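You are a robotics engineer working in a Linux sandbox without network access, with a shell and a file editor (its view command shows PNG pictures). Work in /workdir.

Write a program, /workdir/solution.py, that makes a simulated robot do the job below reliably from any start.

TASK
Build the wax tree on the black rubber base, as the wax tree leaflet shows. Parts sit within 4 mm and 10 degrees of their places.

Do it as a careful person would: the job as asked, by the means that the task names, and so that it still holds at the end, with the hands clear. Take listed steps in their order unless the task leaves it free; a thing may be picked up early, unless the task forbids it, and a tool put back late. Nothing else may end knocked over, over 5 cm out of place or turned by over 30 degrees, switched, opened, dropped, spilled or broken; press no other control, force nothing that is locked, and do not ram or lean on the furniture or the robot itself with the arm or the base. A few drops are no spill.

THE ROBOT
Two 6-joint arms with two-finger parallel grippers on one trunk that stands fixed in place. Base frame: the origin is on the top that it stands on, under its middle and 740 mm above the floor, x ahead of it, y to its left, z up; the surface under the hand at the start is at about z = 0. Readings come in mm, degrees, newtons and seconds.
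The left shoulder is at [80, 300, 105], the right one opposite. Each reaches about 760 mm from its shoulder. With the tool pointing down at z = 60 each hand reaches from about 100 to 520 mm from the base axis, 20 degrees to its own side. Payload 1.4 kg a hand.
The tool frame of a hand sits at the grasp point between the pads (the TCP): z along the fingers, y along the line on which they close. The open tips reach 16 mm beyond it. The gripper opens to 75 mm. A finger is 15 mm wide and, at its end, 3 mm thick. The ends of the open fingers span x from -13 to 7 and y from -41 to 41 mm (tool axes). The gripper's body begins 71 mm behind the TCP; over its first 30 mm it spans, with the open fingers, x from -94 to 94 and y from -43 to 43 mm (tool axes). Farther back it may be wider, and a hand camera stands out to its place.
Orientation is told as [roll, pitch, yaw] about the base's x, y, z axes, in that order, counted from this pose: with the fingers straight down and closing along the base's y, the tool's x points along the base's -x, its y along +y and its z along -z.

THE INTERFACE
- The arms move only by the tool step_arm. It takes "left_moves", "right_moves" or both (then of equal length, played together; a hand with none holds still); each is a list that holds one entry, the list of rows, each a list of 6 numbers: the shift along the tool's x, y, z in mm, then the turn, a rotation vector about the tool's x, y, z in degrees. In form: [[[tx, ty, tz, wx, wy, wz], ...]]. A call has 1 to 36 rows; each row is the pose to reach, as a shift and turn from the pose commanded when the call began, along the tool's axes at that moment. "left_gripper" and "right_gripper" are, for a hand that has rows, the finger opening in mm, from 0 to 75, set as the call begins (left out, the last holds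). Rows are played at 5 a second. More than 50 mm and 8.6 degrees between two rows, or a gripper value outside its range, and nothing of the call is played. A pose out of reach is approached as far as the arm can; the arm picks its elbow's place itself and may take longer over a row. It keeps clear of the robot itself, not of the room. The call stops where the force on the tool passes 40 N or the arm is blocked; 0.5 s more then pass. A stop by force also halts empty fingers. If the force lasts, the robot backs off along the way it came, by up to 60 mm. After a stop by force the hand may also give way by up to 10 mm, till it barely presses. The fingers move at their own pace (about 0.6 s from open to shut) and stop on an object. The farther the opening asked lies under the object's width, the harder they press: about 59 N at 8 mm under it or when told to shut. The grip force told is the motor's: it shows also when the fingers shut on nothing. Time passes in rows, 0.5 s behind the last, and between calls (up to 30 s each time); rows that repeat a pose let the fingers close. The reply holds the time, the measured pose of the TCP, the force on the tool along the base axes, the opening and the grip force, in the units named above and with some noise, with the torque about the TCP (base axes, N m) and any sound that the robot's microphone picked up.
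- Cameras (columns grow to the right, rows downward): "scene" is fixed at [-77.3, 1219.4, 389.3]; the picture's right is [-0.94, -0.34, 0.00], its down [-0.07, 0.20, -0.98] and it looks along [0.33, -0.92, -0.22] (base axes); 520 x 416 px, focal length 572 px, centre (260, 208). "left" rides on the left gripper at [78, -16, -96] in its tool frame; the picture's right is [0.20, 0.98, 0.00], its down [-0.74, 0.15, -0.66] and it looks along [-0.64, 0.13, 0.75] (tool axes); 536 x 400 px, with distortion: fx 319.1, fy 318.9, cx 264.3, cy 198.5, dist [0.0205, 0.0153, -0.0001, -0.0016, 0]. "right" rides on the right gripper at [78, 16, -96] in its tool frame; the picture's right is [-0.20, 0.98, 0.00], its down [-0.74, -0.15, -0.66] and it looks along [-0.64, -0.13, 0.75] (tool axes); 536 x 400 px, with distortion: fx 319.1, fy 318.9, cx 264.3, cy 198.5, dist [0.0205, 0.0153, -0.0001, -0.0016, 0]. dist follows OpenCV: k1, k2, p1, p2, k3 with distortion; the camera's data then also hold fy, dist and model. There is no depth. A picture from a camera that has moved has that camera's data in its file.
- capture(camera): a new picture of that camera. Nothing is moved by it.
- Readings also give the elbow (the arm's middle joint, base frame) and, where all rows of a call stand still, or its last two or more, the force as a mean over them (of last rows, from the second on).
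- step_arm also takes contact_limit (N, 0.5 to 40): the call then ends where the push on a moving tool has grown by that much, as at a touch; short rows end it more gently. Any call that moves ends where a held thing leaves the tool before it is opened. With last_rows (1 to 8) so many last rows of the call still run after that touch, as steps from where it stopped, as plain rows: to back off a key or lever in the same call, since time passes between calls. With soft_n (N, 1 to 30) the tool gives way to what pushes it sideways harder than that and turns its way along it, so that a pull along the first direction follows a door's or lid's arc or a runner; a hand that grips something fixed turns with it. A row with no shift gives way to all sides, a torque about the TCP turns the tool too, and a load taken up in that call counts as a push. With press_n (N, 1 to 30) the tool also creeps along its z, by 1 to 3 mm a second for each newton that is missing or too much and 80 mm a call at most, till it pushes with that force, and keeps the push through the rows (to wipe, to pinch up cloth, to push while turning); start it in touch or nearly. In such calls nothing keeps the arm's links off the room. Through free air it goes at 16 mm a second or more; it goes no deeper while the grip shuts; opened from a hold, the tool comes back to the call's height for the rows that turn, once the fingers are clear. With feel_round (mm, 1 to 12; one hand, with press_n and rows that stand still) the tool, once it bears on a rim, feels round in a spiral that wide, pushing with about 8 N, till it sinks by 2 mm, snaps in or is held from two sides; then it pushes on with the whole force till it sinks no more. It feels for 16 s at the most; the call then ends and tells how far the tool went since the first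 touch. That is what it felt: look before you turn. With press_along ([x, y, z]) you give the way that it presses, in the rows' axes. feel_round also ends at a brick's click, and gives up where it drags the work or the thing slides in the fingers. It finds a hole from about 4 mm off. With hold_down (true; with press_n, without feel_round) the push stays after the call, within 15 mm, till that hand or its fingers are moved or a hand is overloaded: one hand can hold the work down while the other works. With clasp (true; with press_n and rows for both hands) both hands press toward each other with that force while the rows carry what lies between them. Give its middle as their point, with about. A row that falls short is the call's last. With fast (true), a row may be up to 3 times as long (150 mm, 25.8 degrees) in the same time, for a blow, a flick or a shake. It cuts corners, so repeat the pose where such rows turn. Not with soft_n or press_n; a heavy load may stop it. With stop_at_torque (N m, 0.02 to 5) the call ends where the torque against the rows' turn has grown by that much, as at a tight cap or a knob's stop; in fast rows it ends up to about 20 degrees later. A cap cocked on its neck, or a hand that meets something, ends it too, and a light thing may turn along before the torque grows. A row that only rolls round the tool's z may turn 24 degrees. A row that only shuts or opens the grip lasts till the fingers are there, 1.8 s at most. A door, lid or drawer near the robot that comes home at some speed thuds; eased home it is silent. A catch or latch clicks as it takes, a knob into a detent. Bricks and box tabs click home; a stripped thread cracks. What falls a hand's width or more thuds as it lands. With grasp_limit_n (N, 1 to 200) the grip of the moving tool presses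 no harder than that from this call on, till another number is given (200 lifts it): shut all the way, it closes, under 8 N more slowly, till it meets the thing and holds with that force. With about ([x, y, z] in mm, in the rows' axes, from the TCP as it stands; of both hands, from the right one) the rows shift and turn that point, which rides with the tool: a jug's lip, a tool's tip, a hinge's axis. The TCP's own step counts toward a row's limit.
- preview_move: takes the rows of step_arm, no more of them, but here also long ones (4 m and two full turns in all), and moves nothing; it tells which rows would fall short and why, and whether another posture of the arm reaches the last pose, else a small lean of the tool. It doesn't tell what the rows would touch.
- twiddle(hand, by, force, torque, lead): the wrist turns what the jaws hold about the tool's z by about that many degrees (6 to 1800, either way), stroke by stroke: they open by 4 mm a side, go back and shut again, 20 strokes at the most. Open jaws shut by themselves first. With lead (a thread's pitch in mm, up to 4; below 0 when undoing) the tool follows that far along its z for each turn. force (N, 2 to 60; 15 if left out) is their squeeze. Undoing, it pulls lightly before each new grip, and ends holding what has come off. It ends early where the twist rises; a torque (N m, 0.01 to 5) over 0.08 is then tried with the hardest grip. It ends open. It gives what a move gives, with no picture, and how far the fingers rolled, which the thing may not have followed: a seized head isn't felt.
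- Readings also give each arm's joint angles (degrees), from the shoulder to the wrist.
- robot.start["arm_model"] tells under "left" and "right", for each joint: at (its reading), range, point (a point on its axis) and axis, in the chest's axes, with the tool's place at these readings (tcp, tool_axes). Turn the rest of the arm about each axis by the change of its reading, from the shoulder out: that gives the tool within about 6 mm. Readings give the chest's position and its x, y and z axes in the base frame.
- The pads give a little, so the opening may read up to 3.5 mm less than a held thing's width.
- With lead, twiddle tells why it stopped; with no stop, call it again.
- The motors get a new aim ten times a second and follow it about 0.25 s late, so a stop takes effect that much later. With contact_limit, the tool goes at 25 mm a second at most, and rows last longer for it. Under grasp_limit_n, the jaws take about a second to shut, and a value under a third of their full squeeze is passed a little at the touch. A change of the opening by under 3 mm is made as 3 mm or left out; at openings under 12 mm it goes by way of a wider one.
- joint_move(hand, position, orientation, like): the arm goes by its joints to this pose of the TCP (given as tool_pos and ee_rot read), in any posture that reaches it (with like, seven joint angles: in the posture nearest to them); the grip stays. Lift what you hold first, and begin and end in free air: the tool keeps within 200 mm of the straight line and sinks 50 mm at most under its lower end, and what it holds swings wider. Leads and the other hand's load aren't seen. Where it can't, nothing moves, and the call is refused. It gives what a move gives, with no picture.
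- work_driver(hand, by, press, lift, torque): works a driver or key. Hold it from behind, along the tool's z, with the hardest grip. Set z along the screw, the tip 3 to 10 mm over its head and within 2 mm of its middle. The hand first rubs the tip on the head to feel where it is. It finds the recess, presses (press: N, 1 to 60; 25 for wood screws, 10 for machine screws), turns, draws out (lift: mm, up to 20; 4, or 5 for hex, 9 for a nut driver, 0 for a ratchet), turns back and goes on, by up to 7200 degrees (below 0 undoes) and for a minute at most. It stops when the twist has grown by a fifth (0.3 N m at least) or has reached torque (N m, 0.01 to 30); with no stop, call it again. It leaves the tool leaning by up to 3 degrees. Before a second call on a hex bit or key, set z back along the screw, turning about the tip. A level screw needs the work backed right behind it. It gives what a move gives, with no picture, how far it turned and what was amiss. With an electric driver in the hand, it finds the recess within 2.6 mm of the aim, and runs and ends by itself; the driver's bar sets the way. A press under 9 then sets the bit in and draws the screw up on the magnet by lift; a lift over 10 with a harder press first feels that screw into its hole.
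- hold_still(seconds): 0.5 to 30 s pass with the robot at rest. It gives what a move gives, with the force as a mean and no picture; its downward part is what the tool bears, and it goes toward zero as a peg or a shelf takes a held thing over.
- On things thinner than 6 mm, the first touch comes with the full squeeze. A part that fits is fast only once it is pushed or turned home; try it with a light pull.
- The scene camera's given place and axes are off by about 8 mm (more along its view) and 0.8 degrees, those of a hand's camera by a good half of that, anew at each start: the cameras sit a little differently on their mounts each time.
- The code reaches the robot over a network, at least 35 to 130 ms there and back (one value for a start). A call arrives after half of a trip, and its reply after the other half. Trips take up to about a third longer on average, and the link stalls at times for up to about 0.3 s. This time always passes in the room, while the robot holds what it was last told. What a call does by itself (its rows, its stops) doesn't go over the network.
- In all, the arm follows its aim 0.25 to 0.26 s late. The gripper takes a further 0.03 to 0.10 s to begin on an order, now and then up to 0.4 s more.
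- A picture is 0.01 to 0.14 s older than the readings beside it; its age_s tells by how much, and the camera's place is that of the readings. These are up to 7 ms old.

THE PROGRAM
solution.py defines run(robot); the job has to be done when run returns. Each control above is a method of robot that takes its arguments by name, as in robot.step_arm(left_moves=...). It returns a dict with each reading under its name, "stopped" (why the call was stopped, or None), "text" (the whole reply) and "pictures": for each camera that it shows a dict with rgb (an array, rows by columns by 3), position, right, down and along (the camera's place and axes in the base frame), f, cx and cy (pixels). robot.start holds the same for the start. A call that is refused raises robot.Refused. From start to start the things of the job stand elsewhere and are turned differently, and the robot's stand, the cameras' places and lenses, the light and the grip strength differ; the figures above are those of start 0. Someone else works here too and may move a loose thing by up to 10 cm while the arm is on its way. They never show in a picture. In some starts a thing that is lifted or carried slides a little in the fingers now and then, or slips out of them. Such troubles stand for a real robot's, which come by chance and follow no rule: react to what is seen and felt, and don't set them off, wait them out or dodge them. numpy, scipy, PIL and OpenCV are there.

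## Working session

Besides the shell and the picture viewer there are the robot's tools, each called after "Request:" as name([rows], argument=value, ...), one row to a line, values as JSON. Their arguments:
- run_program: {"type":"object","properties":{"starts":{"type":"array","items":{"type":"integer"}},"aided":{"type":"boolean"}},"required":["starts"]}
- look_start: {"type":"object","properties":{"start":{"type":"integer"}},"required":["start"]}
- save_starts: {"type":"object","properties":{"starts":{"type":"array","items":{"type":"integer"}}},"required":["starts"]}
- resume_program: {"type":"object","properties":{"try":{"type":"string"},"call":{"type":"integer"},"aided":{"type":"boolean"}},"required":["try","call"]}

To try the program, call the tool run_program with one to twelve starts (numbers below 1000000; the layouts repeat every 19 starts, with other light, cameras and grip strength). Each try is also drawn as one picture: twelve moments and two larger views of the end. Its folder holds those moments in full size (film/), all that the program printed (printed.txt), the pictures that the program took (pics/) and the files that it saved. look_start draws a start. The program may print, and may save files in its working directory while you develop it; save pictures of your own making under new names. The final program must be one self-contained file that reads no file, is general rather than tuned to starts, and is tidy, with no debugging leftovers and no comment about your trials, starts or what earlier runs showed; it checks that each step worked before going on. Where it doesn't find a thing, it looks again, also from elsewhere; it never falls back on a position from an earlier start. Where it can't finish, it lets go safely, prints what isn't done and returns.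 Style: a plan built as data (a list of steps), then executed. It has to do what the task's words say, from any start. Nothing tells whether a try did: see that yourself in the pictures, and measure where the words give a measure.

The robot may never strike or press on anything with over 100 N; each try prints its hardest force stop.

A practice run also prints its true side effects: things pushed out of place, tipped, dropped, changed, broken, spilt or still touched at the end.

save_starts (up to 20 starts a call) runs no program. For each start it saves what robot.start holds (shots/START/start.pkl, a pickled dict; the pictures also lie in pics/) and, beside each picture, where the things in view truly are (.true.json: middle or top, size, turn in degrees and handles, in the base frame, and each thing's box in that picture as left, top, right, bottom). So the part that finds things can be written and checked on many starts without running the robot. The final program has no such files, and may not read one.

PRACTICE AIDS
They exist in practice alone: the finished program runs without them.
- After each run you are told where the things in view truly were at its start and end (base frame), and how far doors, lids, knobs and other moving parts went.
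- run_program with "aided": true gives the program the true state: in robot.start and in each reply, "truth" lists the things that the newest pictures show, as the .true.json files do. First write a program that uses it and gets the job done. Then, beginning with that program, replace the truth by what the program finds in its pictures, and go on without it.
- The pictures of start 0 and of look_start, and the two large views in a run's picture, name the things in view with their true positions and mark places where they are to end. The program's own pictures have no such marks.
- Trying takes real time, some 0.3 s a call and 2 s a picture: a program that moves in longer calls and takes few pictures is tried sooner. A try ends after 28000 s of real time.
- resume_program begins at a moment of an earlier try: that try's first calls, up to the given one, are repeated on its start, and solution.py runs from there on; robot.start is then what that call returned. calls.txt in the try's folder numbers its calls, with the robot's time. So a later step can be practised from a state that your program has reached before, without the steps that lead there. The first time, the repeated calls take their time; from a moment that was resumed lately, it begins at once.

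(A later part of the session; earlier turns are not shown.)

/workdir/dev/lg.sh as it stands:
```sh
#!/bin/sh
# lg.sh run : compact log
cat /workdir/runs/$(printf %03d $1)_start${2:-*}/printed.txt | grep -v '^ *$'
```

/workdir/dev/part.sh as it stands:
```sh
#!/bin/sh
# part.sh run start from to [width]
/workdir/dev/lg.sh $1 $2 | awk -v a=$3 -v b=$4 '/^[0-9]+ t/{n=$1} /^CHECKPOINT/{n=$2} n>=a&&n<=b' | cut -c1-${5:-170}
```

```bash
cd /workdir/dev; sh part.sh 67 125 255 470 170 | grep -v -E 'error|nudge|in seat|CHECK' | cut -c1-200 | head -170
```

```text
257 t385.9 look r cr0.97/37/1 ri0.98/55/2 ri0.98/55/2 ri0.98/51/1 cr1.00/44/2 0.88/112/0 NEW ['ring(285.6,-268.6,17.7 y-79 l89.1 e1 m0)']
      glide right [ 13.  -4. 108.  80.   0.   0.] err [ 0.14  0.1  -0.11  0.12 -0.01  0.09] [ 238. -256.  129.] F [ 0.  -0.2  0.4]
259 t392.1 look r ba1.00/30/1 cr1.00/34/2 ri1.00/45/2 cr0.94/47/0 cr0.98/46/0 ri1.00/60/1 cr0.95/40/1 ri0.98/61/1 cr0.97/35/0 riMISS 0.98/86/0 NEW ['ring(285.7,-269.3,17.
      glide right [ 15.  -5. 108.  71.   7. -48.] err [-0.1   0.25 -0.47 -0.16  0.08  0.03] [ 294. -246.  130.] F [0.7 0.5 1. ]
261 t396.8 look r ba1.00/40/1 ri0.97/72/3 cr0.98/42/2 cr1.00/44/1 ri1.00/74/1 cr1.00/41/0 le1.00/32/3 st0.96/51/1 ri0.88/100/0
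TREE bu -0/0 | wh +1/0 | ri +3/7
choose cost 53  2.9 s
PICK 261 right ring(285.8,-269.4,16.8 y112 l86.2 e2 m0) width 22 tilt 59
      glide right [ 13.  22.  90.  84.  -3. -13.] err [ 0.13 -0.5   0.27  0.11 -0.01 -0.01] [ 310. -258.   98.] F [-0.5  0.2  0. ]
263 t405.4 look r ri0.94/35/3 ri0.96/112/6 ri0.98/57/1 cr0.79/58/16 cr0.82/51/1 ri1.00/77/2 cr1.00/15/1
      glide right [ 13.  31.  89.  85.  -3. -13.] err [ 0.12 -0.14 -0.21  0.63 -0.    0.25] [ 311. -258.   68.] F [-0.8 -0.6 -0.5]
265 t407.6 look r ri1.00/49/2 ri0.98/122/3 ri0.98/62/2 cr0.90/84/5 cr0.83/54/1 ri1.00/71/3
      glide right [ 13.  34.  91.  81.  -3. -13.] err [-0.01 -0.23  0.25 -0.65  0.21 -0.  ] [ 314. -258.   35.] F [-0.5  0.1  0.6]
267 t410.6 look r ri0.92/153/1 ri0.99/83/4 cr1.00/104/0 cr1.00/62/0
269 t412.5 look r ri0.91/143/1 ri1.00/29/3 ri0.99/73/4 cr1.00/103/0 cr0.98/47/2
271 t414.4 look r ri0.89/152/0 ri1.00/80/4 cr1.00/106/1 cr0.95/61/2
      grip (0,) 19.9 30.7
273 t416.4 look r ri*0.90/126/0 ri0.98/46/2 cr1.00/108/4 cr0.86/66/1
      glide right [ 13.  25.  90.  85.  -3. -13.] err [ 0.16  0.43 -0.01  0.27 -0.08  0.01] [ 310. -258.   86.] F [-0.7 -0.5  0.3]
275 t419.1 look r ri*0.92/87/1 ri0.94/49/1 cr0.80/65/17 cr0.84/55/1 ri0.94/65/1 cr1.00/35/1
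in hand [ 0.86  0.04 -0.62  0.28 -0.9   0.18]
      glide right [ 71.  10.  91.  65. -45.  65.] err [ 0.1  -0.07  0.51 -0.34  0.11  0.1 ] [256.   2. 155.] F [-0.5 -0.6  0.1]
      glide right [ 71.  17.  93.  65. -56.  81.] err [ 0.18  0.12 -0.42  0.15  0.29 -0.12] [282.  -0. 125.] F [ 0.5  0.7 -0.4]
278 t426.8 look r wh0.99/151/1 ri*0.92/115/2 ri1.00/73/3 cr0.96/28/2 ri0.96/25/1
      glide left [-20.  -4.  97.  65. -11.  26.] err [ 0.34  0.18 -0.1  -0.21 -0.22  0.21] [335. 185. 175.] F [-0.6  0.  -0.2]
280 t430.4 look r wh0.97/151/1 ri*0.92/122/1 ri0.99/70/3 cr1.00/28/1 ri0.92/26/1
281 t430.4 look l wh0.96/105/1 ba1.00/74/1 dr1.00/23/1 ri*1.00/11/3 dr0.96/26/1 dr0.96/24/1 ri0.98/46/1 st1.00/25/1
      glide right [ 71.  18. 101.  55. -57.  82.] err [ 0.17  0.08 -0.22  0.81 -0.16  0.67] [284.  -2.  87.] F [-0.4 -0.2  0.2]
283 t432.8 look r ba1.00/68/0 wh0.90/143/5 ri*0.94/119/3 ri0.97/76/3 bu1.00/19/1 dr1.00/21/2 cr0.97/29/2 ri0.96/26/1
284 t432.8 look l wh0.94/101/1 ba1.00/75/0 dr1.00/23/0 dr0.96/26/0 ri*1.00/9/2 dr1.00/23/1 ri0.89/19/2 st1.00/25/1
286 t435.1 look r ba1.00/74/0 wh0.92/145/7 ri*0.96/122/2 ri0.76/71/5 bu1.00/19/0 dr1.00/20/1 cr0.92/26/3 ri0.96/25/1
287 t435.1 look l wh0.95/97/0 ba1.00/74/1 dr1.00/23/0 dr0.96/26/0 ri*1.00/10/1 dr1.00/23/0 ri0.89/19/1 st1.00/25/1
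289 t436.8 look r ba1.00/73/0 wh0.88/143/4 ri*0.94/124/2 ri0.74/62/3 bu1.00/19/0 dr1.00/20/2 cr1.00/28/1 ri1.00/27/2
290 t436.8 look l wh0.95/97/0 ba1.00/73/1 dr1.00/23/0 dr0.96/26/0 ri*1.00/9/1 dr0.96/23/0 ri0.89/18/2 st1.00/25/1
      SINK 7.5 [-0.03  1.33  0.02 -0.01  0.01  0.01] F [-0.3 -0.1 -0.3]
292 t439.1 look r ba0.96/83/0 wh0.96/142/3 ri*1.00/112/2 ri0.85/58/0 bu1.00/21/0 dr0.93/15/2 dr1.00/21/3 cr0.96/27/1 ri0.92/26/1
293 t439.1 look l wh0.95/95/1 ba1.00/72/1 dr1.00/23/0 dr0.96/26/0 dr0.96/23/1 ri0.90/21/3 st1.00/25/0
      grip (np.float64(23.2),) 22.9 0.0
      grip (np.float64(31.9),) 31.9 0.1
296 t442.1 look r ba0.98/82/0 wh0.91/146/2 ri0.93/126/2 ri0.80/45/7 bu1.00/21/0 dr0.93/15/2 dr1.00/21/3 cr0.96/26/1 ri0.92/26/1
297 t442.1 look l wh0.93/91/2 ba0.93/72/1 dr1.00/23/0 dr0.96/26/0 dr1.00/23/1 ri0.89/18/2 st1.00/25/1
      glide right [ 71.  18.  92.  67. -57.  84.] err [-0.08  0.15  0.33 -0.38  0.02 -0.2 ] [284.  -1. 123.] F [0.2 2.6 0.9]
299 t445.0 look r wh0.99/135/1 ri0.96/113/3 ri0.98/60/1 cr1.00/28/1 ri0.92/25/2
300 t445.0 look l wh0.94/96/1 ba0.96/73/0 dr1.00/23/1 dr0.96/26/0 ri0.97/36/3 dr0.96/23/0 ri0.94/33/1 st1.00/25/1
TREE bu +0/0 | wh -0/0 | ri +3/7 -2/1
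choose cost 10  0.4 s
PICK 300 right ring(329.0,-251.7,5.0 y113 l0.2 e8 m0) width 6 tilt 25
      glide left [  0. -28. 110.  84.   0.   0.] err [-0.46  0.12 -0.12  0.   -0.07 -0.22] [199. 299. 186.] F [ 0.2  0.  -0.7]
      glide right [ 44.  -6. 100.  68. -41.  82.] err [-0.1  -0.19 -0.16  0.13  0.14 -0.59] [ 327. -144.  190.] F [0.5 0.3 1.4]
      glide right [ 18.  -0. 108.  69. -24.  80.] err [ 0.02  0.2  -0.28  0.15  0.1  -0.16] [ 327. -246.  107.] F [-0.2  0.7 -0.3]
304 t454.3 look r cr1.00/15/1 riMISS ri0.94/50/3 cr1.00/25/2 ri1.00/69/1
Trying again: the ring is not where it should be.
306 t455.5 look l wh0.96/28/1 dr0.95/20/1 dr1.00/20/1 dr1.00/19/0
308 t456.6 look r cr1.00/15/1 ri0.96/53/2 cr1.00/26/2 ri0.99/69/1 riMISS
      glide right [ 20.  -5. 108.  71.  -7.  48.] err [ 0.04 -0.13 -0.21  0.03 -0.31  0.26] [ 286. -208.  129.] F [-0.2  1.2  0. ]
310 t460.2 look r cr0.93/44/2 cr0.98/42/8 cr1.00/44/3 ri1.00/44/4 cr1.00/42/2 ri1.00/46/2 le1.00/21/1 riMISS LOST ['ring(329.0,-251.7,5.0 y113 l0.2 e8 m2)']
      glide right [ 38.  -5. 109.  80.   2.  19.] err [-0.04  0.45 -0.04  0.1  -0.16  0.07] [ 191. -170.  127.] F [-0.2 -0.4 -0.8]
312 t465.2 look r ba0.94/35/0 cr0.95/42/1 cr1.00/41/1 ri1.00/38/2 cr0.96/28/1 cr1.00/37/1 cr1.00/38/1 ri1.00/19/0
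      glide right [  8.  -5. 108.  68.   4. -24.] err [ 0.12 -0.05 -0.82  0.41 -0.12  0.45] [ 298. -271.  132.] F [-0.2  0.6  0.3]
314 t469.3 look r ba1.00/37/2 wh0.96/24/1 cr0.98/46/3 cr1.00/48/1 ri1.00/68/1 cr0.97/33/1 le1.00/58/1
      glide right [ 13.   9.  81.  80.   4. -24.] err [-0.02 -0.06 -0.41  0.09 -0.05 -0.02] [ 353. -239.  181.] F [ 0.9 -0.1  0.5]
316 t472.2 look r wh1.00/45/1 ba0.98/47/1 ri1.00/46/1 le1.00/70/1 cr0.90/39/3 st0.96/51/2
      glide right [ 15.   8.  96.  81.  -2. -20.] err [-0.08  0.43 -0.31  0.25  0.1   0.07] [ 299. -256.  129.] F [ 0.1 -0.3  1.1]
318 t475.6 look r ba1.00/25/0 cr0.87/52/2 cr0.95/43/1 ri0.99/71/1 cr0.98/47/1
      glide right [ 6. 22. 77. 71.  0.  0.] err [ 0.02  0.23 -0.06 -0.1  -0.   -0.11] [ 418. -258.  127.] F [ 0.5 -0.1  0.4]
320 t479.1 look r le1.00/54/1
      glide right [-8.  8. 94. 71. -7. 48.] err [ 0.28 -0.1   0.41  0.43 -0.25  0.17] [ 359. -329.  127.] F [-1.3  0.2  0.1]
322 t484.1 look r 0.94/33/6 NEW ['crescent(442.6,-533.6,54.4 y110 l161.4 e1 m0)']
      glide right [ -9. -17. 119.  83.   0.   0.] err [-0.41 -0.11 -0.11 -0.08 -0.1  -0.49] [ 183. -322.  129.] F [-0.5 -0.7 -0.8]
324 t488.7 look r cr0.96/49/3 ri1.00/30/2 cr1.00/51/1 cr1.00/47/1 cr0.98/43/0 cr1.00/38/1
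      glide right [-14.  -4.  95.  82.   7. -48.] err [ 0.32 -0.21  0.37 -0.33  0.02  0.41] [ 289. -369.  177.] F [-1.1  0.5 -0.4]
326 t493.5 look r ri0.94/16/2 cr1.00/33/1 cr1.00/32/1 cr0.97/35/1
      glide right [  6.  -4.  95.  82.   7. -48.] err [ 0.35  0.02  0.19 -0.01  0.31  0.15] [ 297. -284.  177.] F [ 2.5 -0.6 -0.2]
328 t497.2 look r ba0.88/34/0 wh0.91/23/2 cr1.00/31/1 ri1.00/64/1 cr1.00/31/1 le1.00/25/0 cr1.00/33/1 ri1.00/35/2 st1.00/41/1 ri0.96/25/3 0.81/36/1 NEW ['ring(280.4,8.3,1
      glide right [ 13.  -5. 109.  80.  -2. -19.] err [ 0.12 -0.07  0.21 -0.    0.04 -0.06] [ 240. -276.  129.] F [0.2 0.6 0.2]
330 t501.3 look r ri1.00/46/2 cr0.84/55/8 cr0.96/53/2 cr1.00/46/1 cr1.00/44/1 ri1.00/64/1 cr1.00/44/1
      glide right [31. -4. 95. 79.  0.  0.] err [-0.18  0.4   0.02 -0.32  0.14 -0.28] [ 267. -176.  176.] F [-0.1  0.  -0.6]
332 t504.6 look r wh0.92/92/1 ba0.98/55/1 cr1.00/36/2 cr1.00/42/1 ri0.98/65/5 ri0.88/33/4 cr0.95/43/2 ri1.00/56/1 le1.00/22/0 st0.97/39/1 dr1.00/17/0 dr0.94/18/0 riMISS 0
      glide right [10.  8. 94. 68.  0.  0.] err [ 0.03  0.14 -0.48  0.35 -0.27 -0.31] [ 356. -250.  130.] F [0.3 0.4 0.2]
334 t508.3 look r ri0.99/76/2 cr1.00/51/0 le1.00/77/2 st1.00/21/1
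      glide right [55. 18. 83. 82.  3. 43.] err [-0.04  0.01 -0.3   0.05  0.11  0.19] [197. -25. 127.] F [-0.5 -0.3  0.2]
336 t513.4 look r wh0.93/88/1 ba0.98/83/1 ri1.00/75/3 ri1.00/46/2 dr0.96/24/2 st1.00/19/1 cr1.00/30/2 cr1.00/30/0 ri0.96/28/1 riMISS 0.93/71/0 NEW ['ring(252.2,8.2,1.0 y8
      glide right [38.  8. 96. 81.  2. 20.] err [-0.08  0.06  0.03  0.08 -0.23  0.13] [ 239. -134.  128.] F [ 1.2 -0.3  0.1]
338 t516.9 look r ba0.97/66/0 ri1.00/29/1 cr1.00/45/1 cr1.00/39/2 ri1.00/32/2 cr1.00/29/1 st0.93/28/1 ri0.81/70/1
TREE bu -0/0 | wh -0/0 | ri +3/7 -2/1
   !! SWEEP 338 ring(252.1,8.3,1.2 y80 l52.8 e2 m0) ('inf', 'left', array([236.,  18.,  18.]), array([330.,  18.,  18.]), 45) 1.5 s
choose cost 109 relay 4.6 s
PICK 338 left ring(252.1,8.3,1.2 y80 l52.8 e2 m0) width 22.332236608896167 tilt 92
      glide right [ -0. -28. 110.  84.   0.   0.] err [ 0.21 -0.06 -0.22  0.28 -0.3   0.1 ] [ 198. -300.  188.] F [-0.1  0.3  0.4]
      glide left [-32. -17.  98.  60.   7. -10.] err [-0.09 -0.36  0.53 -0.51 -0.22 -0.04] [307. 158. 235.] F [0.  0.4 0.3]
      glide left [-64.   0. 117.  33.  27. -38.] err [ 0.   -0.45  0.31 -0.   -0.32  0.18] [261.  12.  88.] F [-0.1  0.9  0. ]
342 t534.6 look l wh0.91/138/1 ba1.00/95/2 ri0.88/124/2 dr0.89/18/4 ri0.98/95/1 ri1.00/41/1 dr0.96/48/1 dr0.97/37/1 dr1.00/23/1 dr1.00/20/1 cr0.96/28/3 ri1.00/16/1
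      glide left [-64.   2. 123.  24.  28. -38.] err [ 0.19 -0.04  0.02 -0.04 -0.18  0.16] [263.  10.  57.] F [0.  0.1 0.4]
344 t536.9 look l ba0.96/123/3 wh0.96/103/5 ri0.79/153/6 ri0.97/121/5 ri1.00/22/0 dr0.98/47/1 dr0.97/35/0 dr1.00/23/2 dr0.95/22/0 cr1.00/31/2
      glide left [-64.   5. 127.  16.  29. -38.] err [ 0.26 -0.18  0.18 -0.08 -0.19  0.06] [264.  12.  28.] F [-0.6 -0.1  0.4]
346 t539.8 look l wh0.96/79/4 ri0.63/155/1 ri0.92/113/4 dr0.96/51/2 dr1.00/34/1 dr1.00/21/2 dr1.00/22/0 cr1.00/16/5
348 t541.9 look l wh0.97/67/0 dr1.00/20/2 ri0.97/115/4 dr0.98/51/1 dr1.00/34/2 dr0.95/22/1 dr1.00/22/1
   !! moved 349 rubber sprue base [334. -17.  13.] [364. -42.  13.]
      grip (0,) 20.0 30.5
350 t544.3 look l baMISS 0.71/127/89 0.71/127/49 ri*0.71/127/26 riMISS dr1.00/50/1 dr1.00/34/1 dr1.00/22/1 dr1.00/22/1
      glide left [-64.   0. 119.  30.  29. -39.] err [ 0.12  0.19 -0.06  0.04 -0.09  0.09] [262.  11.  78.] F [ 0.4 -0.8 -0.9]
RESPIN 352 ring [  1.12 -11.83 -26.58]
352 t547.4 look l 0.94/121/48 ri*0.94/121/17 riMISS ririMISS dr0.98/44/1 dr1.00/38/0 dr0.92/24/0 cr0.97/29/1 dr1.00/21/1 baMISS
in hand [ -4.86  -5.96  -3.49 -35.98 -12.26  11.73]
      glide left [-64. -14. 119.  30.  29. -39.] err [ 0.13  0.2  -0.29  0.11  0.2   0.01] [261.  15. 165.] F [-0.1 -0.7 -0.3]
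      glide left [ -2. -40. 157.  17.  14. -66.] err [-0.27 -0.08 -0.24 -0.11  0.21 -0.26] [316. 294.  64.] F [ 0.1 -0.5  0.6]
355 t555.4 look l ri*0.96/134/2
      glide left [ -2. -33. 165.   3.  14. -66.] err [-0.28 -0.55  0.15 -0.58  0.09  0.11] [317. 294.  21.] F [-2.9  0.6  2.3]
      grip (np.float64(23.3),) 23.0 0.1
      grip (np.float64(32.0),) 31.9 0.2
      glide left [ -2. -41. 154.  19.  13. -66.] err [ 0.11  0.12  0.22 -0.31 -0.08  0.03] [320. 293.  78.] F [0.  0.3 0.7]
360 t562.8 look l 0.89/120/150 0.89/120/106 ri0.89/120/58
      glide right [50.  8. 94. 68.  0.  0.] err [ 0.07 -0.33  0.32  0.06  0.69 -0.4 ] [248. -70. 127.] F [-0.7 -1.8 -0.9]
362 t567.2 look r whMISS 0.89/89/535 0.89/89/48 ri0.89/89/14 riMISS cr1.00/33/2 le1.00/18/1 dr1.00/21/1 dr0.91/22/0 dr0.91/22/1 dr0.75/20/2 0.97/76/78 0.97/76/49 ba0.97/7
TREE bu +0/2 | wh -1/1 | ri -33/7 -2/1
choose cost 45  13.8 s
PICK 362 left ring(324.8,289.9,1.1 y177 l84.8 e5 m0) width 22 tilt 54
      glide left [ 13. -15. 127.  53.  -6. -47.] err [ 0.15 -0.24  0.35 -0.35  0.17 -0.22] [294. 307.  87.] F [ 1.1  0.1 -1.4]
      glide left [ 28.  16. 108.  71. -27. -52.] err [ 0.08  0.07 -0.07  0.08  0.25  0.14] [327. 322.  79.] F [-1.3 -1.3  0. ]
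365 t581.8 look l wh0.93/139/0 ri0.96/113/5
      glide left [ 28.  19. 111.  66. -28. -52.] err [-0.02  0.52 -0.22  0.21  0.11 -0.09] [325. 318.  50.] F [ 0.3 -0.2 -0.2]
367 t583.7 look l wh0.98/118/1 ri0.94/132/3
      glide left [ 27.  23. 114.  61. -28. -52.] err [ 0.21 -0.22  0.42 -0.24  0.02  0.16] [324. 318.  22.] F [-0.3 -0.7 -0.2]
369 t586.6 look l wh0.96/55/1 ri0.85/155/4
371 t588.5 look l wh0.96/50/0 ri0.82/160/3
      grip (0,) 19.8 31.1
373 t590.4 look l wh0.92/51/0 ri*0.84/134/0
      glide left [ 28.  18. 108.  72. -28. -53.] err [-0.1   0.28  0.24 -0.36 -0.02 -0.07] [326. 318.  71.] F [ 0.1  0.8 -0.4]
375 t593.1 look l ri*0.95/141/1 wh0.97/150/1
in hand [ 0.52  0.38 -0.31  1.23  0.63  1.47]
      glide right [ -0. -28. 110.  84.   0.   0.] err [-0.28  0.22 -0.12 -0.2  -0.5   0.37] [ 201. -302.  187.] F [ 0.5  0.3 -0.3]
      glide left [ -3.   9. 104.  53. -33. -10.] err [-0.13 -0.23 -0.39  0.03  0.04  0.03] [366. 186. 114.] F [ 0.1  0.4 -0.3]
      glide left [-34.   3. 114.  16. -38.  32.] err [ 0.07  0.04  0.11 -0.26 -0.16  0.12] [349.   6. 122.] F [-0.6  0.4 -0.2]
RESPIN 379 wheel [  1.66   0.1  -35.99]
RESPIN 379 ring [ 3.55  3.52 35.96]
379 t607.1 look l whwh0.98/122/0 ri*0.93/129/3 riMISS riri0.91/45/1 st1.00/63/1 le1.00/49/1 cr0.85/27/1 cr0.64/28/2 cr0.94/31/1 ri0.97/32/3 cr0.94/32/2
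      glide right [43. -4. 95. 82. -7. 48.] err [-0.3  -0.56  0.5  -0.2   0.22 -0.41] [ 228. -127.  177.] F [-0.4 -1.  -0.8]
381 t611.2 look l wh0.99/126/0 ri*0.94/134/2 ri0.90/50/0 st1.00/63/0 le1.00/49/0 cr0.87/30/0 cr0.69/26/1 cr0.90/30/1 ri1.00/30/2 cr0.97/32/3 riMISS
382 t611.2 look r wh0.97/93/1 ba1.00/75/1 ri*1.00/31/3 ri1.00/63/3 cr0.98/41/1 cr0.97/35/2 cr1.00/35/2 ri1.00/32/2 cr1.00/27/1 cr1.00/32/2 ri1.00/35/1 riMISS
      glide left [-29.  33.  77.  65. -55.  89.] err [ 0.13 -0.06  0.14 -0.09 -0.   -0.04] [381.   1.  89.] F [-0.4  0.  -0.3]
384 t616.6 look l wh0.99/140/1 ba0.94/77/1 ri*0.95/133/7 st0.97/100/2 ri0.95/56/2 le1.00/21/0 ri1.00/34/3 riMISS LOST ['ring(336.2,-18.0,40.8 y43 l0.7 e9 m3)']
385 t616.6 look r wh0.97/97/1 ba1.00/77/0 ri0.99/67/1 cr0.95/42/3 cr1.00/35/1 cr1.00/35/1 ri*0.98/49/1 ri1.00/32/2 cr1.00/27/1 cr1.00/32/2 ri1.00/38/1
387 t619.2 look l ba0.92/79/2 wh0.96/160/1 ri*0.94/133/6 st0.97/99/3 bu1.00/18/1 ri0.93/82/4 le1.00/22/0 ri0.94/36/1 cr1.00/31/1
388 t619.2 look r wh0.96/97/0 ba1.00/76/0 ri0.98/66/1 cr0.95/42/3 cr1.00/34/1 cr1.00/35/1 ri*1.00/50/2 ri1.00/32/2 cr1.00/27/0 cr1.00/32/2 ri1.00/38/1
      SINK 8.9 [-0.04  1.39  0.03  0.02 -0.02  0.01] F [-0.7  0.5 -0.5]
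390 t621.5 look l ba0.92/96/2 wh0.97/155/2 ri*0.99/120/5 st0.96/107/1 bu1.00/20/1 ri0.98/88/10 le1.00/26/0 ri0.90/32/1 cr0.94/18/1
391 t621.5 look r wh0.96/96/2 ba1.00/76/1 ri0.98/65/1 cr0.95/42/2 cr1.00/35/1 cr1.00/35/1 ri*0.98/47/2 ri1.00/32/2 cr1.00/27/0 cr1.00/32/2 ri1.00/38/1
      grip (np.float64(22.900000000000002),) 22.6 0.0
      grip (np.float64(31.6),) 31.6 0.1
394 t624.5 look l ba0.94/94/1 wh0.95/169/3 ri0.99/131/6 st0.97/104/2 bu1.00/20/0 ri0.97/71/7 le1.00/26/0 ri0.91/34/1 cr1.00/17/0
395 t624.5 look r wh0.97/91/2 ba1.00/76/0 ri0.98/65/1 cr0.98/41/2 cr1.00/35/1 cr1.00/35/1 ri1.00/32/2 ri0.95/42/6 cr1.00/27/0 cr1.00/32/1 ri1.00/38/1
      glide left [-29.  34.  67.  75. -56.  88.] err [ 0.01  0.31 -0.05 -0.22 -0.01  0.08] [380.  -1. 124.] F [ 0.2 -0.2  0.1]
397 t627.4 look l wh0.97/150/1 ri0.99/118/1 st0.96/49/1 ri0.94/82/1 cr0.97/36/2 ri0.97/34/2 cr1.00/14/0
398 t627.4 look r wh0.98/92/1 ba1.00/76/1 ri0.98/65/1 cr0.98/41/2 cr0.97/35/1 cr1.00/35/1 ri1.00/32/2 ri0.98/47/4 cr1.00/27/0 cr1.00/32/1 ri1.00/35/1
      glide left [  0. -28. 110.  84.   0.   0.] err [ 0.17 -0.17  0.1   0.29  0.01  0.22] [197. 301. 186.] F [-0.7  0.2 -0.4]
      glide right [ 53.   9.  81.  80.   4. -24.] err [-0.14  0.04 -0.14 -0.05  0.13 -0.14] [243. -64. 177.] F [-1.1  0.2 -0.5]
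401 t639.8 look r wh0.96/104/1 ba0.93/90/0 wh0.86/95/0 ri1.00/72/1 ri0.69/35/4 st0.97/38/3 dr1.00/19/1 dr0.85/20/1 dr0.95/20/1 dr0.89/19/1 0.86/74/0 NEW ['ring(405.0,-120
      glide right [35. 18. 83. 82.  3. 43.] err [ 0.    0.12 -0.03  0.22 -0.1  -0.01] [283. -91. 127.] F [-0.9 -1.6 -1.9]
403 t645.8 look r wh1.00/82/1 ba0.99/105/0 ri1.00/19/0 ri0.95/40/1 st1.00/18/1 cr1.00/44/4 cr1.00/33/2 cr0.88/33/2 cr0.93/14/1 ri0.92/26/2 ri0.96/79/0
TREE bu +0/0 | wh +2/0 | ri +3/8 +2/1
   !! SWEEP 403 ring(405.1,-120.0,3.3 y-88 l86.6 e2 m0) (-28, 'right', array([ 410., -115.,   18.]), array([ 315., -140.,   18.]), 20) 2.0 s
      glide right [11. 19. 88. 64.  4. 13.] err [ 0.1  -0.36  0.43 -0.12 -0.12  0.2 ] [ 391. -209.   94.] F [ 0.1  0.  -0.3]
      glide right [ 27.  20.  93.  46.   5. -17.] err [-0.03 -0.04  0.01 -0.06  0.05 -0.04] [ 408. -115.   68.] F [ 0.3  0.  -0.7]
406 t661.5 look r wh0.95/164/1 ba0.83/60/1 ri0.85/123/2 st0.99/74/3 le1.00/69/2 ri1.00/25/1 dr0.94/18/1
      glide right [ 27.  23. 101.  35.   5. -17.] err [-0.   -0.01 -0.27  0.36  0.01  0.04] [ 409. -115.   19.] F [1.2 0.4 0.3]
408 t665.7 look r wh0.94/83/2 ba0.98/90/1 ri1.00/157/3 st0.95/43/5 le1.00/50/3 dr1.00/15/1
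      glide right [ 31.   4. 125.  30.   4. -13.] err [-0.03  0.06 -0.11 -1.22 -0.13  0.06] [ 321. -138.   20.] F [-0.2  0.4  0.1]
      glide right [ 31.  -0. 116.  42.   4. -13.] err [-0.    0.32 -0.01 -0.2   0.   -0.06] [ 321. -137.   73.] F [ 0.1 -0.2 -0.4]
      glide right [39.  8. 94. 69. -4. 24.] err [ 0.02 -0.09  0.2  -0.34  0.1  -0.08] [ 290. -104.  127.] F [ 0.1 -0.2 -0.6]
412 t677.0 look r wh0.97/95/1 ba0.96/103/1 ri1.00/57/1 cr1.00/38/2 cr1.00/43/1 cr1.00/37/0 st1.00/43/0 ri0.98/48/1 le1.00/16/0 dr0.96/23/0 dr1.00/22/1 0.97/78/0 NEW ['rin
```

```bash
cd /workdir; cat src/h_*.py; cat src/f_*.py
```

```text
# ---------------------------------------------------------------- getting about

def posture(reach, height, yaw, tilt):
    return inverse(shift(reach * X) @ grasp_pose(height, yaw, tilt))


def view_postures():
    ahead = np.array([posture(*choice) for choice in grid(range(130, 560, 60), range(70, 330, 50), (-50, -25, 0, 25, 50),
                                                           range(-20, 71, 15))])
    ahead = ahead[leeway(ahead) > 4]
    swings = np.random.default_rng(0).uniform(0, 20, len(ahead))
    return np.vstack([ahead + np.outer(swings + first, SWING) for first in range(-120, 120, 20)])


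TUCKED, ALOFT, VIEWS = posture(150, 180, 0, 14), posture(300, 340, 0, 55), view_postures()
PARKED = np.vstack([TUCKED + np.outer([0, 30, 60, 90], SWING), posture(300, 200, 0, 20) + 80 * SWING])  # for the left arm
MAST = np.array([(-0.25 * z, 0, z, 65) for z in range(20, 500, 60)])
COLUMNS = np.array([(x, y, z, 66) for x, y, _ in FEET.values() for z in (20, 60, 100)])
LINK_BALLS = np.array([(*np.maximum(1 - np.abs(np.arange(4) - at), 0), radius) for at, radius in  # as blends of the joints' places
                       [(0.6, 50), (0.8, 50), (1, 70), (1.2, 65), (1.4, 55), (1.6, 50), (1.8, 47), (2, 47), (2.5, 45), (3, 45)]])
HAND_BALLS = np.array([(85, 0, -100, 40), (35, 0, -110, 40), (-45, 0, -130, 55), (-85, 0, -166, 50)]
                      + [(x, side * y, z, r) for side in (-1, 1)
                         for x, y, z, r in [(-5, 38, -2, 32), (-20, 35, -45, 54), (-60, 30, -75, 55)]])
HAND_WIRE, FINGER_WIRES = HAND.wire(30), {side: shape.wire(14) for side, shape in FINGERS.items()}
TABLE = grid(range(0, 620, 40), range(-480, 740, 40), [20])


def hand_wire(opening):
    return np.vstack([HAND_WIRE] + [wire + side * opening / 2 * Y for side, wire in FINGER_WIRES.items()])


class Pilot(World):
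    """Moves the arms clear of all things, and points their cameras."""

    LEAFLET_FOOT = 460  # till the leaflet is found, it is taken to stand right behind the parts and all across the table
    OTHER_JOB = (300, 450)  # tall things may stand this far ahead, and this far to the right of the base
    MOST_VIEWS = 45

    def __init__(self, robot):
        super().__init__(robot)
        self.dice = np.random.default_rng(0)

    @staticmethod
    def arm_balls(arm, joints=None):
        joints = arm.joints if joints is None else joints
        links = LINK_BALLS[:, :4] @ carry(arm.foot.place(), forward(joints)[1])
        return np.r_[np.c_[links, LINK_BALLS[:, 4]], np.c_[carry(arm.poses(joints), HAND_BALLS[:, :3]), HAND_BALLS[:, 3]]]

    def obstacles(self, skipped=()):
        return np.vstack([MAST, COLUMNS] + [thing.balls() for thing in self.things if thing not in skipped])

    def load_balls(self, arm):
        balls = np.vstack([np.zeros((0, 4))] + [thing.balls() for thing in self.load(arm)])
        return np.c_[carry(inv(arm.tool.place()), balls[:, :3]), balls[:, 3]]

    def clearance(self, arm, joints, opening, balls, load=True):
        """For each posture, the distance of hand, load and forearm from the nearest of some balls; 60 at the most."""
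        local = carry(inv(arm.poses(joints)), balls[:, :3])
        near = (np.abs(local - [-8, 0, -75]) - balls[:, 3:] < [172, 130, 185]).all(-1)
        points, gaps = local[near], np.full(near.shape, np.inf)
        folded = np.c_[points[:, 0], np.abs(points[:, 1]) - opening / 2, points[:, 2]]
        from_fingers = np.maximum(FINGERS[1].distance(folded), norm(np.maximum(folded * [1, -1, 1] - [6.4, 0, 15], 0), axis=1))
        gaps[near] = np.min([from_fingers, HAND.distance(points)]
                            + [norm(points - ball[:3], axis=1) - ball[3] for ball in self.load_balls(arm) if load], axis=0)
        knots = carry(arm.foot.place(), forward(joints)[1])
        for ball in LINK_BALLS:
            gaps = np.minimum(gaps, cdist(ball[:4] @ knots, balls[:, :3]) - ball[4])
        return np.minimum((gaps - balls[:, 3]).min(1), 60)

    def corners(self, arm, joints, opening, load=True):
        balls = [ball[:3] + ball[3] * np.r_[np.eye(3), -np.eye(3)] for ball in self.load_balls(arm) if load]
        return carry(arm.poses(joints), np.vstack([hand_wire(opening)] + balls))

    def room(self, corners):
        """How far hands are from the leaflet, from where the next job may be, and from the robot's back."""
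        x, y, z = np.moveaxis(corners, -1, 0)
        leaflet = (corners - self.LEAFLET_FOOT * X) @ SHEET[:3, 2]
        for found in self.loose('leaflet')[-1:]:
            leaflet = LEAFLET.distance(carry(inv(found.pose), corners.reshape(-1, 3))).reshape(x.shape)
        base = max([thing.pose[1, 3] for thing in self.loose('base')], default=FEET['left'][1])
        other_job = np.maximum(self.OTHER_JOB[0] - x, y - base + self.OTHER_JOB[1])
        return np.minimum(np.minimum(leaflet, other_job), x + 120).min(-1)

    def route(self, arm, goal, opening, balls):
        """The postures through which the way to a goal is short and clear, and many postures along that way."""
        ends = np.array([arm.joints, goal])
        stops = [*ends, *arm.trail[-6:], *(TUCKED + np.outer(self.dice.uniform(0, 30) + np.arange(-105, 90, 30), SWING))]
        for joints in *ends, ends.mean(0):
            stops += [joints + share * (toward - joints) * (1 - SWING) for toward in (ALOFT, TUCKED) for share in (0.2, 0.5, 1)]
            stops += [raised(joints, 40), raised(joints, 100), joints + 20 * SWING, joints - 20 * SWING, joints - 15 * SHOULDER]
        stops = np.array(stops)
        counts = 2 + (norm((stops[:, None] - stops) * [1, 1, 1, 0.7, 0.5, 0.3], axis=-1) / 2).astype(int)

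        def margins(way):
            corners = self.corners(arm, way, opening)
            return np.c_[self.clearance(arm, way, opening, balls), corners[..., 2].min(1) - Ground.CLUTTER - 6,
                         self.room(corners), 4 * leeway(way)]

        def risk(way):
            left = margins(way)
            return np.inf if (left < least).any() else (np.maximum(28 - left[:, :3], 0) ** 2).sum() / 15

        costs, ways, least = counts + 5.0, {}, np.minimum(margins(ends).min(0), 12) - 4
        while True:
            before, legs, last = dijkstra(costs, indices=0, return_predecessors=True)[1], [], 1
            if before[last] < 0:
                raise Trouble(f'the {arm.side} arm has no free way')
            while last:
                legs.insert(0, (before[last], last))
                last = before[last]
            if all(leg in ways for leg in legs):
                return [stops[last] for _, last in legs], np.vstack([ways[leg] for leg in legs])
            for leg in set(legs) - set(ways):
                ways[leg] = np.linspace(*stops[list(leg)], counts[leg])
                costs[leg] += risk(ways[leg])

    def drive(self, arm, goal, opening=None):
        """Takes an arm to a posture, round the things and the other arm."""
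        balls = np.r_[self.obstacles(self.load(arm)), self.arm_balls(arm.mate)]
        for joints in self.route(arm, goal, max(arm.opening, opening or 0), balls)[0]:
            arm.trail.append(arm.joints)
            arm.glide(joints, opening)

    def travel(self, arm, goal, opening=None):
        """Takes an arm to a posture; the other arm folds up and swings aside first if it is in the way."""
        other, width = arm.mate, max(arm.opening, opening or 0)
        way = np.vstack([self.route(arm, goal, width, self.obstacles(self.load(arm)))[1], raised(goal, -50)])

        def gap(joints):
            return min(self.clearance(arm, way, width, self.arm_balls(other, joints)).min(), 50)

        if gap(other.joints) < 50:
            self.drive(other, max(PARKED * np.where(SWING, np.sign(other.stand[1, 3]), 1), key=gap))
        self.drive(arm, goal, opening)

    @staticmethod
    def in_sight(arm, views, points, radius):
        """For each posture and point: whether a ball there is in plain view past the open fingers, and the way to it."""
        cameras, lens = arm.poses(views) @ arm.camera.pose, arm.lens
        back = inv(arm.camera.pose)
        hand = [Solid('black', shape, back @ shift(side * 37.5 * Y)) for side, shape in FINGERS.items()]
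        free = cv2.distanceTransform(np.pad(1 - lens.paint(hand + [Solid('black', PALM, back)]), 1), cv2.DIST_L2, 3)
        seen = carry(inv(cameras).astype(np.float32), points.astype(np.float32))
        pixels = seen[..., :2] / np.maximum(seen[..., 2:], 1) * lens.focal + lens.centre + 1
        column, row = np.moveaxis(np.clip(pixels, 0, lens.size + 1).astype(int), -1, 0)
        return free[row, column] * seen[..., 2] > radius * lens.focal[0], points - cameras[:, None, :3, 3]

    def coverage(self, arm, views, things):
        """How well, from 0 to 1, each posture shows each spot of the table, and each of some things from a new side."""
        plain, ways = self.in_sight(arm, views, np.vstack([TABLE] + [thing.middle() for thing in things]), 22)
        far = norm(ways, axis=-1)
        shares = plain * np.clip((420 - far) / 130, 0, 1) * np.clip(-2.5 * ways[..., 2] / far - 0.8, 0, 1)
        for i, thing in enumerate(things, len(TABLE)):
            for before in thing.misses + thing.sights * (not thing.checked) if self.oriented(arm) else self.bearings:
                shares[:, i] *= ways[:, i] @ before < (Thing.APART - 0.02) * far[:, i]
        return shares

    def best_view(self, arm, views, merits, balls):
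        """The posture of the highest merit that is well clear of all things and has a way to it, and that merit."""
        for batch in np.array_split(np.argsort(-merits)[:1500], 15):
            corners = self.corners(arm, views[batch], 75)
            clear = (self.clearance(arm, views[batch], 75, balls) > 40) & (self.room(corners) > 25)
            for i in batch[clear & (corners[..., 2].min(1) > 85) & (merits[batch] > 0)][:1]:
                with suppress(Trouble):
                    self.route(arm, views[i], 75, balls)
                    return merits[i], views[i]
        return 0, None

    def survey(self, found, views=MOST_VIEWS):
        """Looks over the table till `found()` holds and no thing is in doubt; first where things were lost or are known to be."""
        fresh = np.ones(len(TABLE))
        for _ in range(views):
            doubtful = [thing for thing in self.things if (thing.misses or not thing.checked) and len(thing.misses) < 3
                        and not isinstance(thing.parent, Tool) and not any(below.misses for below in thing.stack()[1:])]
            if found() and not any(thing.proven for thing in doubtful) and all(map(self.oriented, self.arms)):
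                break
            landmarks = [thing for thing in self.things if thing.proven and not thing.kind.foot]
            anchors = self.losses or [thing.middle() for thing in self.things if thing.proven] or [self.arms[0].tool.place()[:3, 3]]
            away = norm((TABLE[:, None] - anchors)[..., :2], axis=-1).min(1)
            weights = np.r_[fresh * (0.02 + 1 / (1 + (away / 130) ** 4)) * (not found()), [3 + 12 * thing.proven for thing in doubtful]]
            options = []
            for arm in self.arms if self.loose('base') else self.arms[:1]:
                stride = norm((VIEWS - arm.joints) * [1, 1, 1, 0.5, 0.5, 0.3], axis=1)
                some = (stride > 12) & (self.dice.random(len(VIEWS)) < 0.33)
                if self.oriented(arm):
                    merits = self.coverage(arm, VIEWS[some], doubtful) @ weights * (0.3 if arm.held else 1)
                else:
                    merits = self.coverage(arm, VIEWS[some], landmarks)[:, len(TABLE):].sum(1) * 30
                balls = np.r_[self.obstacles(self.load(arm)), self.arm_balls(arm.mate, TUCKED)]
                options.append((*self.best_view(arm, VIEWS[some], merits / (1 + (stride[some] / 70) ** 2), balls), arm))
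            merit, view, arm = max(options, key=lambda option: option[0])
            if not merit:
                break
            self.travel(arm, view, None if arm.held else 75)
            covered = self.coverage(arm, arm.joints[None], doubtful)[0] * self.oriented(arm)
            verdicts, eye = self.look(arm, explore=True), arm.camera.place()[:3, 3]
            fresh *= 1 - 0.8 * covered[:len(TABLE)]
            for thing in itertools.compress(doubtful, covered[len(TABLE):] > 0.5):
                if thing.parent:  # it may be hidden by the rest of the tree
                    thing.note(thing.misses or thing.sights, eye)
                elif thing not in verdicts:
                    self.judge(thing, False, eye)
        for thing in [thing for thing in self.things if not thing.proven]:
            self.forget(thing)

    def watch(self, arm, point, goal):
        """Brings the other camera to where it sees a point from the side while an arm works there; gives its arm or none."""
        other = arm.mate
        views = np.vstack([other.joints, VIEWS])
        plain, ways = (a[:, 0] for a in self.in_sight(other, views, point[None], 42))
        far, sight = norm(ways, axis=1), unit(point - (arm.poses(goal) @ arm.camera.pose)[:3, 3])
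        merits = plain * norm(np.cross(unit(ways), sight), axis=1) ** 2 / np.maximum(far, 220)
        solids = [solid._replace(pose=arm.poses(goal) @ inv(arm.tool.place()) @ solid.pose) for solid in arm.solids()]
        solids += [Solid('', thing.kind.shape, thing.place()) for thing in self.things if thing is not arm.held]
        for spot in point, point + 12 * Z:
            hidden = np.zeros(plain.sum(), bool)
            for _, shape, pose in solids:
                hidden |= np.isfinite(shape.hit(carry(inv(pose), spot), -unit(ways[plain]) @ pose[:3, :3]))
            merits[plain] *= 1 - 0.5 * hidden
        merits /= 1 + norm(views - other.joints, axis=1) ** 0.5 / 25
        balls = np.r_[self.obstacles(), self.arm_balls(arm), self.arm_balls(arm, goal)]
        merit, view = self.best_view(other, views, merits, balls)
        if merit and norm(view - other.joints) > 0:
            self.drive(other, view, 75)
        return [other] if merit else []
# ---------------------------------------------------------------- moving an arm

class Arm:
    KICK = np.array([2, 1.45, 1.4, 1.35, 1.5, 1.35])  # a jerk of one row stirs a joint at this many times its friction
    YIELD = np.array([0.45, 0.65, 0.65, 0.45, 0.4, 0.4])  # and the joint follows this share of the rest
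    FINEST = np.array([0.08, 0.2, 0.2, 0.06, 0.06, 0.06])  # give or take this much

    def __init__(self, robot, side, belief):
        self.robot, self.side, self.stand = robot, side, shift(FEET[side])
        data = robot.start['pictures'][side]
        eye = shift(data['position'])
        eye[:3, :3] = Rotation.from_matrix(np.c_[data['right'], data['down'], data['along']]).as_matrix()
        self.foot = Frame(belief, None, self.stand, variance([2, 2, 3, 0.7, 0.9, 0.01]))
        self.tool = Tool(belief, self.foot)
        self.camera = Frame(belief, self.tool, inv(self.told(robot.start)) @ eye, variance([3, 3, 5, 0.4, 0.4, 0.4]))
        self.lens = Lens(data)
        self.kicks, self.drags, self.strays = np.array([self.KICK, self.KICK]), np.ones((2, 6)), np.zeros(6)
        self.mate, self.held, self.deliveries, self.finger_fits, self.trail = None, None, 0, 0, []
        self.aim = inverse(inv(self.stand) @ self.told(robot.start))
        self.read(robot.start)

    def told(self, reply):
        pose = shift(reply[f'{self.side}_tool_pos'])
        pose[:3, :3] = Rotation.from_euler('xyz', reply[f'{self.side}_ee_rot'], degrees=True).as_matrix()
        return pose @ FINGERS_DOWN

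    def read(self, reply):
        """Takes the joints from their own readings and from the tool's, which together are finer than either."""
        self.angles, self.opening = list(reply[f'{self.side}_joint angles']), reply[f'{self.side}_opening']
        self.force = np.array(reply[f'{self.side}_contact_force'])
        mirror = 1 if self.side == 'right' else -1
        rough = (np.delete(self.angles, 2) - [0, 0, 0, 0, 90, 0]) * [mirror, 1, 1, 1, -mirror, mirror]
        weights = np.repeat([0.3, 0.75], 3)
        miss = six_of(inv(self.stand @ forward(rough)[0]) @ self.told(reply)) * weights
        rates = jacobian(rough) * weights[:, None]
        self.joints = rough + np.linalg.solve(rates.T @ rates + np.eye(6), rates.T @ miss)
        self.tool.follow(self.joints, self.aim)

    def solve(self, poses):
        """The readings at which the tool truly has these poses."""
        return inverse(inv(self.foot.place()) @ poses) - self.tool.offset()

    def poses(self, joints):
        return self.foot.place() @ forward(joints + self.tool.offset())[0]

    def rates(self, point):
        """How a point of the tool moves and turns, along the table's axes, for a degree of each joint."""
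        frame = self.tool.place() @ shift(point)
        return adjoint(shift(-frame[:3, 3]) @ self.tool.place()) @ jacobian(self.joints + self.tool.offset())

    def solids(self):
        tool = self.tool.place()
        fingers = [Solid('black', shape, tool @ shift(side * self.opening / 2 * Y)) for side, shape in FINGERS.items()]
        return fingers + [Solid('black', PALM, tool)]

    def settle(self):
        """Sets the aim to where the arm is, so that rows count from a known pose."""
        pose = self.stand @ forward(self.joints)[0]
        angles = Rotation.from_matrix((pose @ FINGERS_DOWN)[:3, :3]).as_euler('xyz', degrees=True)
        with suppress(self.robot.Refused):
            reply = self.robot.joint_move(hand=self.side, position=pose[:3, 3].tolist(), orientation=angles.tolist(), like=self.angles)
            self.aim = self.joints
            self.read(reply)

    def play(self, rows, opening=None, **options):
        """Plays rows of joint angles, with more rows between those that lie too far apart."""
        rows = np.vstack([self.aim, *rows])
        poses = forward(rows)[0]
        steps = six_of(inv(poses[:-1]) @ poses[1:])
        parts = 1 + np.maximum(norm(steps[:, :3], axis=1) / 47, norm(steps[:, 3:], axis=1) / 8.2).astype(int)
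        rows = np.vstack([np.linspace(a, b, n + 1)[1:] for a, b, n in zip(rows, rows[1:], parts)])
        if opening is not None:
            options[f'{self.side}_gripper'] = float(min(opening, 75))
        for chunk in np.array_split(rows, -(-len(rows) // 36)):
            moves = six_of(inv(forward(self.aim)[0]) @ forward(chunk)[0])
            reply = self.robot.step_arm(**{f'{self.side}_moves': [moves.tolist()]}, **options)
            self.aim = chunk[-1]
            self.read(reply)
            if reply['stopped'] or 'out of reach' in reply['text']:
                for arm in (self, self.mate) if reply['stopped'] else [self]:  # a stop ends the commands of both arms
                    arm.aim = arm.joints
                    arm.settle()
                raise Trouble(reply['stopped'] or f'the {self.side} arm does not reach its goal')

    def grip(self, opening, **options):
        self.play([self.aim] * 2, opening, **options)

    def lead(self, joints, way):
        """How far the aim has to be ahead of joints that are to move in a way."""
        back, forth = friction(joints) * self.drags
        return np.where(way > 0, forth, -back) * (way != 0)

    def course(self, goal, pace, straight):
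        """The rows that lead to a posture, on the shortest way for the joints or for the tool."""
        way = goal - self.joints
        poses = forward(np.linspace(self.joints, goal, 9))[0]
        steps = 8 * six_of(inv(poses[:-1]) @ poses[1:])
        count = 2 + int(max(norm(steps[:, :3], axis=1).max() / 26, norm(steps[:, 3:], axis=1).max() / 5) / pace)
        halfway = inverse(poses[0] @ motion(six_of(inv(poses[0]) @ poses[-1]) / 2))
        bow = 4 * (halfway - self.joints - way / 2) * straight
        shares = (1 - np.cos(np.linspace(0, np.pi, count + 1)[1:, None])) / 2
        slopes = way + (1 - 2 * shares) * bow
        return self.joints + shares * (way + (1 - shares) * bow) + self.lead(goal, slopes * (np.abs(slopes) > 0.3))

    def glide(self, goal, opening=None, pace=1.0, straight=False, **options):
        """Goes to a posture, and learns from where the joints stop how much they drag."""
        rows = self.course(goal, pace, straight)
        self.play([rows, rows[-1], goal], opening, **options)
        self.strays[:] = 0
        short, lead = goal - self.joints, rows[-1] - goal
        if norm(jacobian(goal) @ short / np.repeat([25, 4], 3)) > 1:
            self.settle()
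            raise Trouble(f'the {self.side} arm fell short')
        lesson = np.clip(short * lead / (lead ** 2 + 0.01), -0.4, 0.4)
        self.drags = np.clip(self.drags + 0.2 * lesson * [lead < 0, lead > 0], 0.5, 2)

    def lift(self, height):
        self.glide(raised(self.joints, height), pace=0.4, straight=True)

    def press(self, goal, point, force):
        """Goes to a posture nearby and bears down at a point of the tool. Then it lets up and stays where it is."""
        lead = -force * self.rates(point)[2] / (1000 * RAD * STIFFNESS)
        rows = self.course(goal, 0.15, False)
        self.play([rows, rows[-1] + lead / 2] + [rows[-1] + lead] * 2)
        self.play([self.joints])

    def sink(self, point, depth):
        """Lowers a point of the tool by the shoulder alone, on a known arc, while friction locks the other joints."""
        self.nudge(-SHOULDER * depth / self.rates(point)[2, 1])

    def nudge(self, change):
        """Turns joints by a little. Small turns are made as jerks, whose size is learnt from how far the joints follow."""
        start, sign, size = self.joints, np.sign(change), np.abs(change)
        jerked, which = size < 0.6, ((sign > 0).astype(int), np.arange(6))
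        lag, lead = friction(start)[which], self.lead(start, change * ~jerked)
        first = np.where(jerked, sign * (self.kicks[which] * lag + size / self.YIELD), lead + 0.7 * change)
        self.play([start + row for row in [first] + [lead + change] * (0 if jerked.all() else 3) + [change]])
        followed = (self.joints - start) * sign
        lesson = np.clip(0.4 * (size - followed) / self.YIELD, -0.3, 0.3) / lag + 0.08 * (followed < 0.04)
        self.kicks[which] = np.clip(self.kicks[which] + lesson * jerked * (size > 0), 0.6, 2.8)
        self.strays += 0.5 * (np.abs(followed - size) - self.strays) * jerked * (size > 0)

    def strictness(self, point, tolerance):
        """Like `rates`, in tolerances; a shift sideways counts as it will be when the shoulder has made up the height."""
        rates = self.rates(point)
        slant = rates[:, 1] / rates[2, 1] * [1, 1, 0, 1, 1, 1]
        return (rates - np.outer(slant, rates[2])) / np.array(tolerance)[:, None]

    def mend(self, goal, rates):
        """Nudges the arm toward a posture by those few joints that promise the most, and rather not by those that have
        strayed lately. Tells whether any nudge promised a gain."""
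        error = rates @ (goal - self.joints)
        chosen = grid(*[(0, 1)] * 6)
        changes = chosen * (np.linalg.pinv(rates * chosen[:, None]) @ error)
        scatter = chosen * np.clip(0.06 + 0.35 * np.abs(changes), self.FINEST, 0.25) * norm(rates, axis=0)
        left = ((error - changes @ rates.T) ** 2).sum(1)
        costs = left + left ** 2 / 8 + (scatter ** 2).sum(1)
        gainful, wary = costs < costs[0], chosen @ (np.maximum(self.strays - 0.2, 0) * norm(rates, axis=0)) ** 2
        if not gainful.any():
            return False
        change = changes[gainful][(costs + wary)[gainful].argmin()]
        if leeway(self.joints + change) < 0:
            raise Trouble(f'the {self.side} arm does not reach that far')
        self.nudge(change / max(1, np.abs(change).max() / 4))
        return True
```

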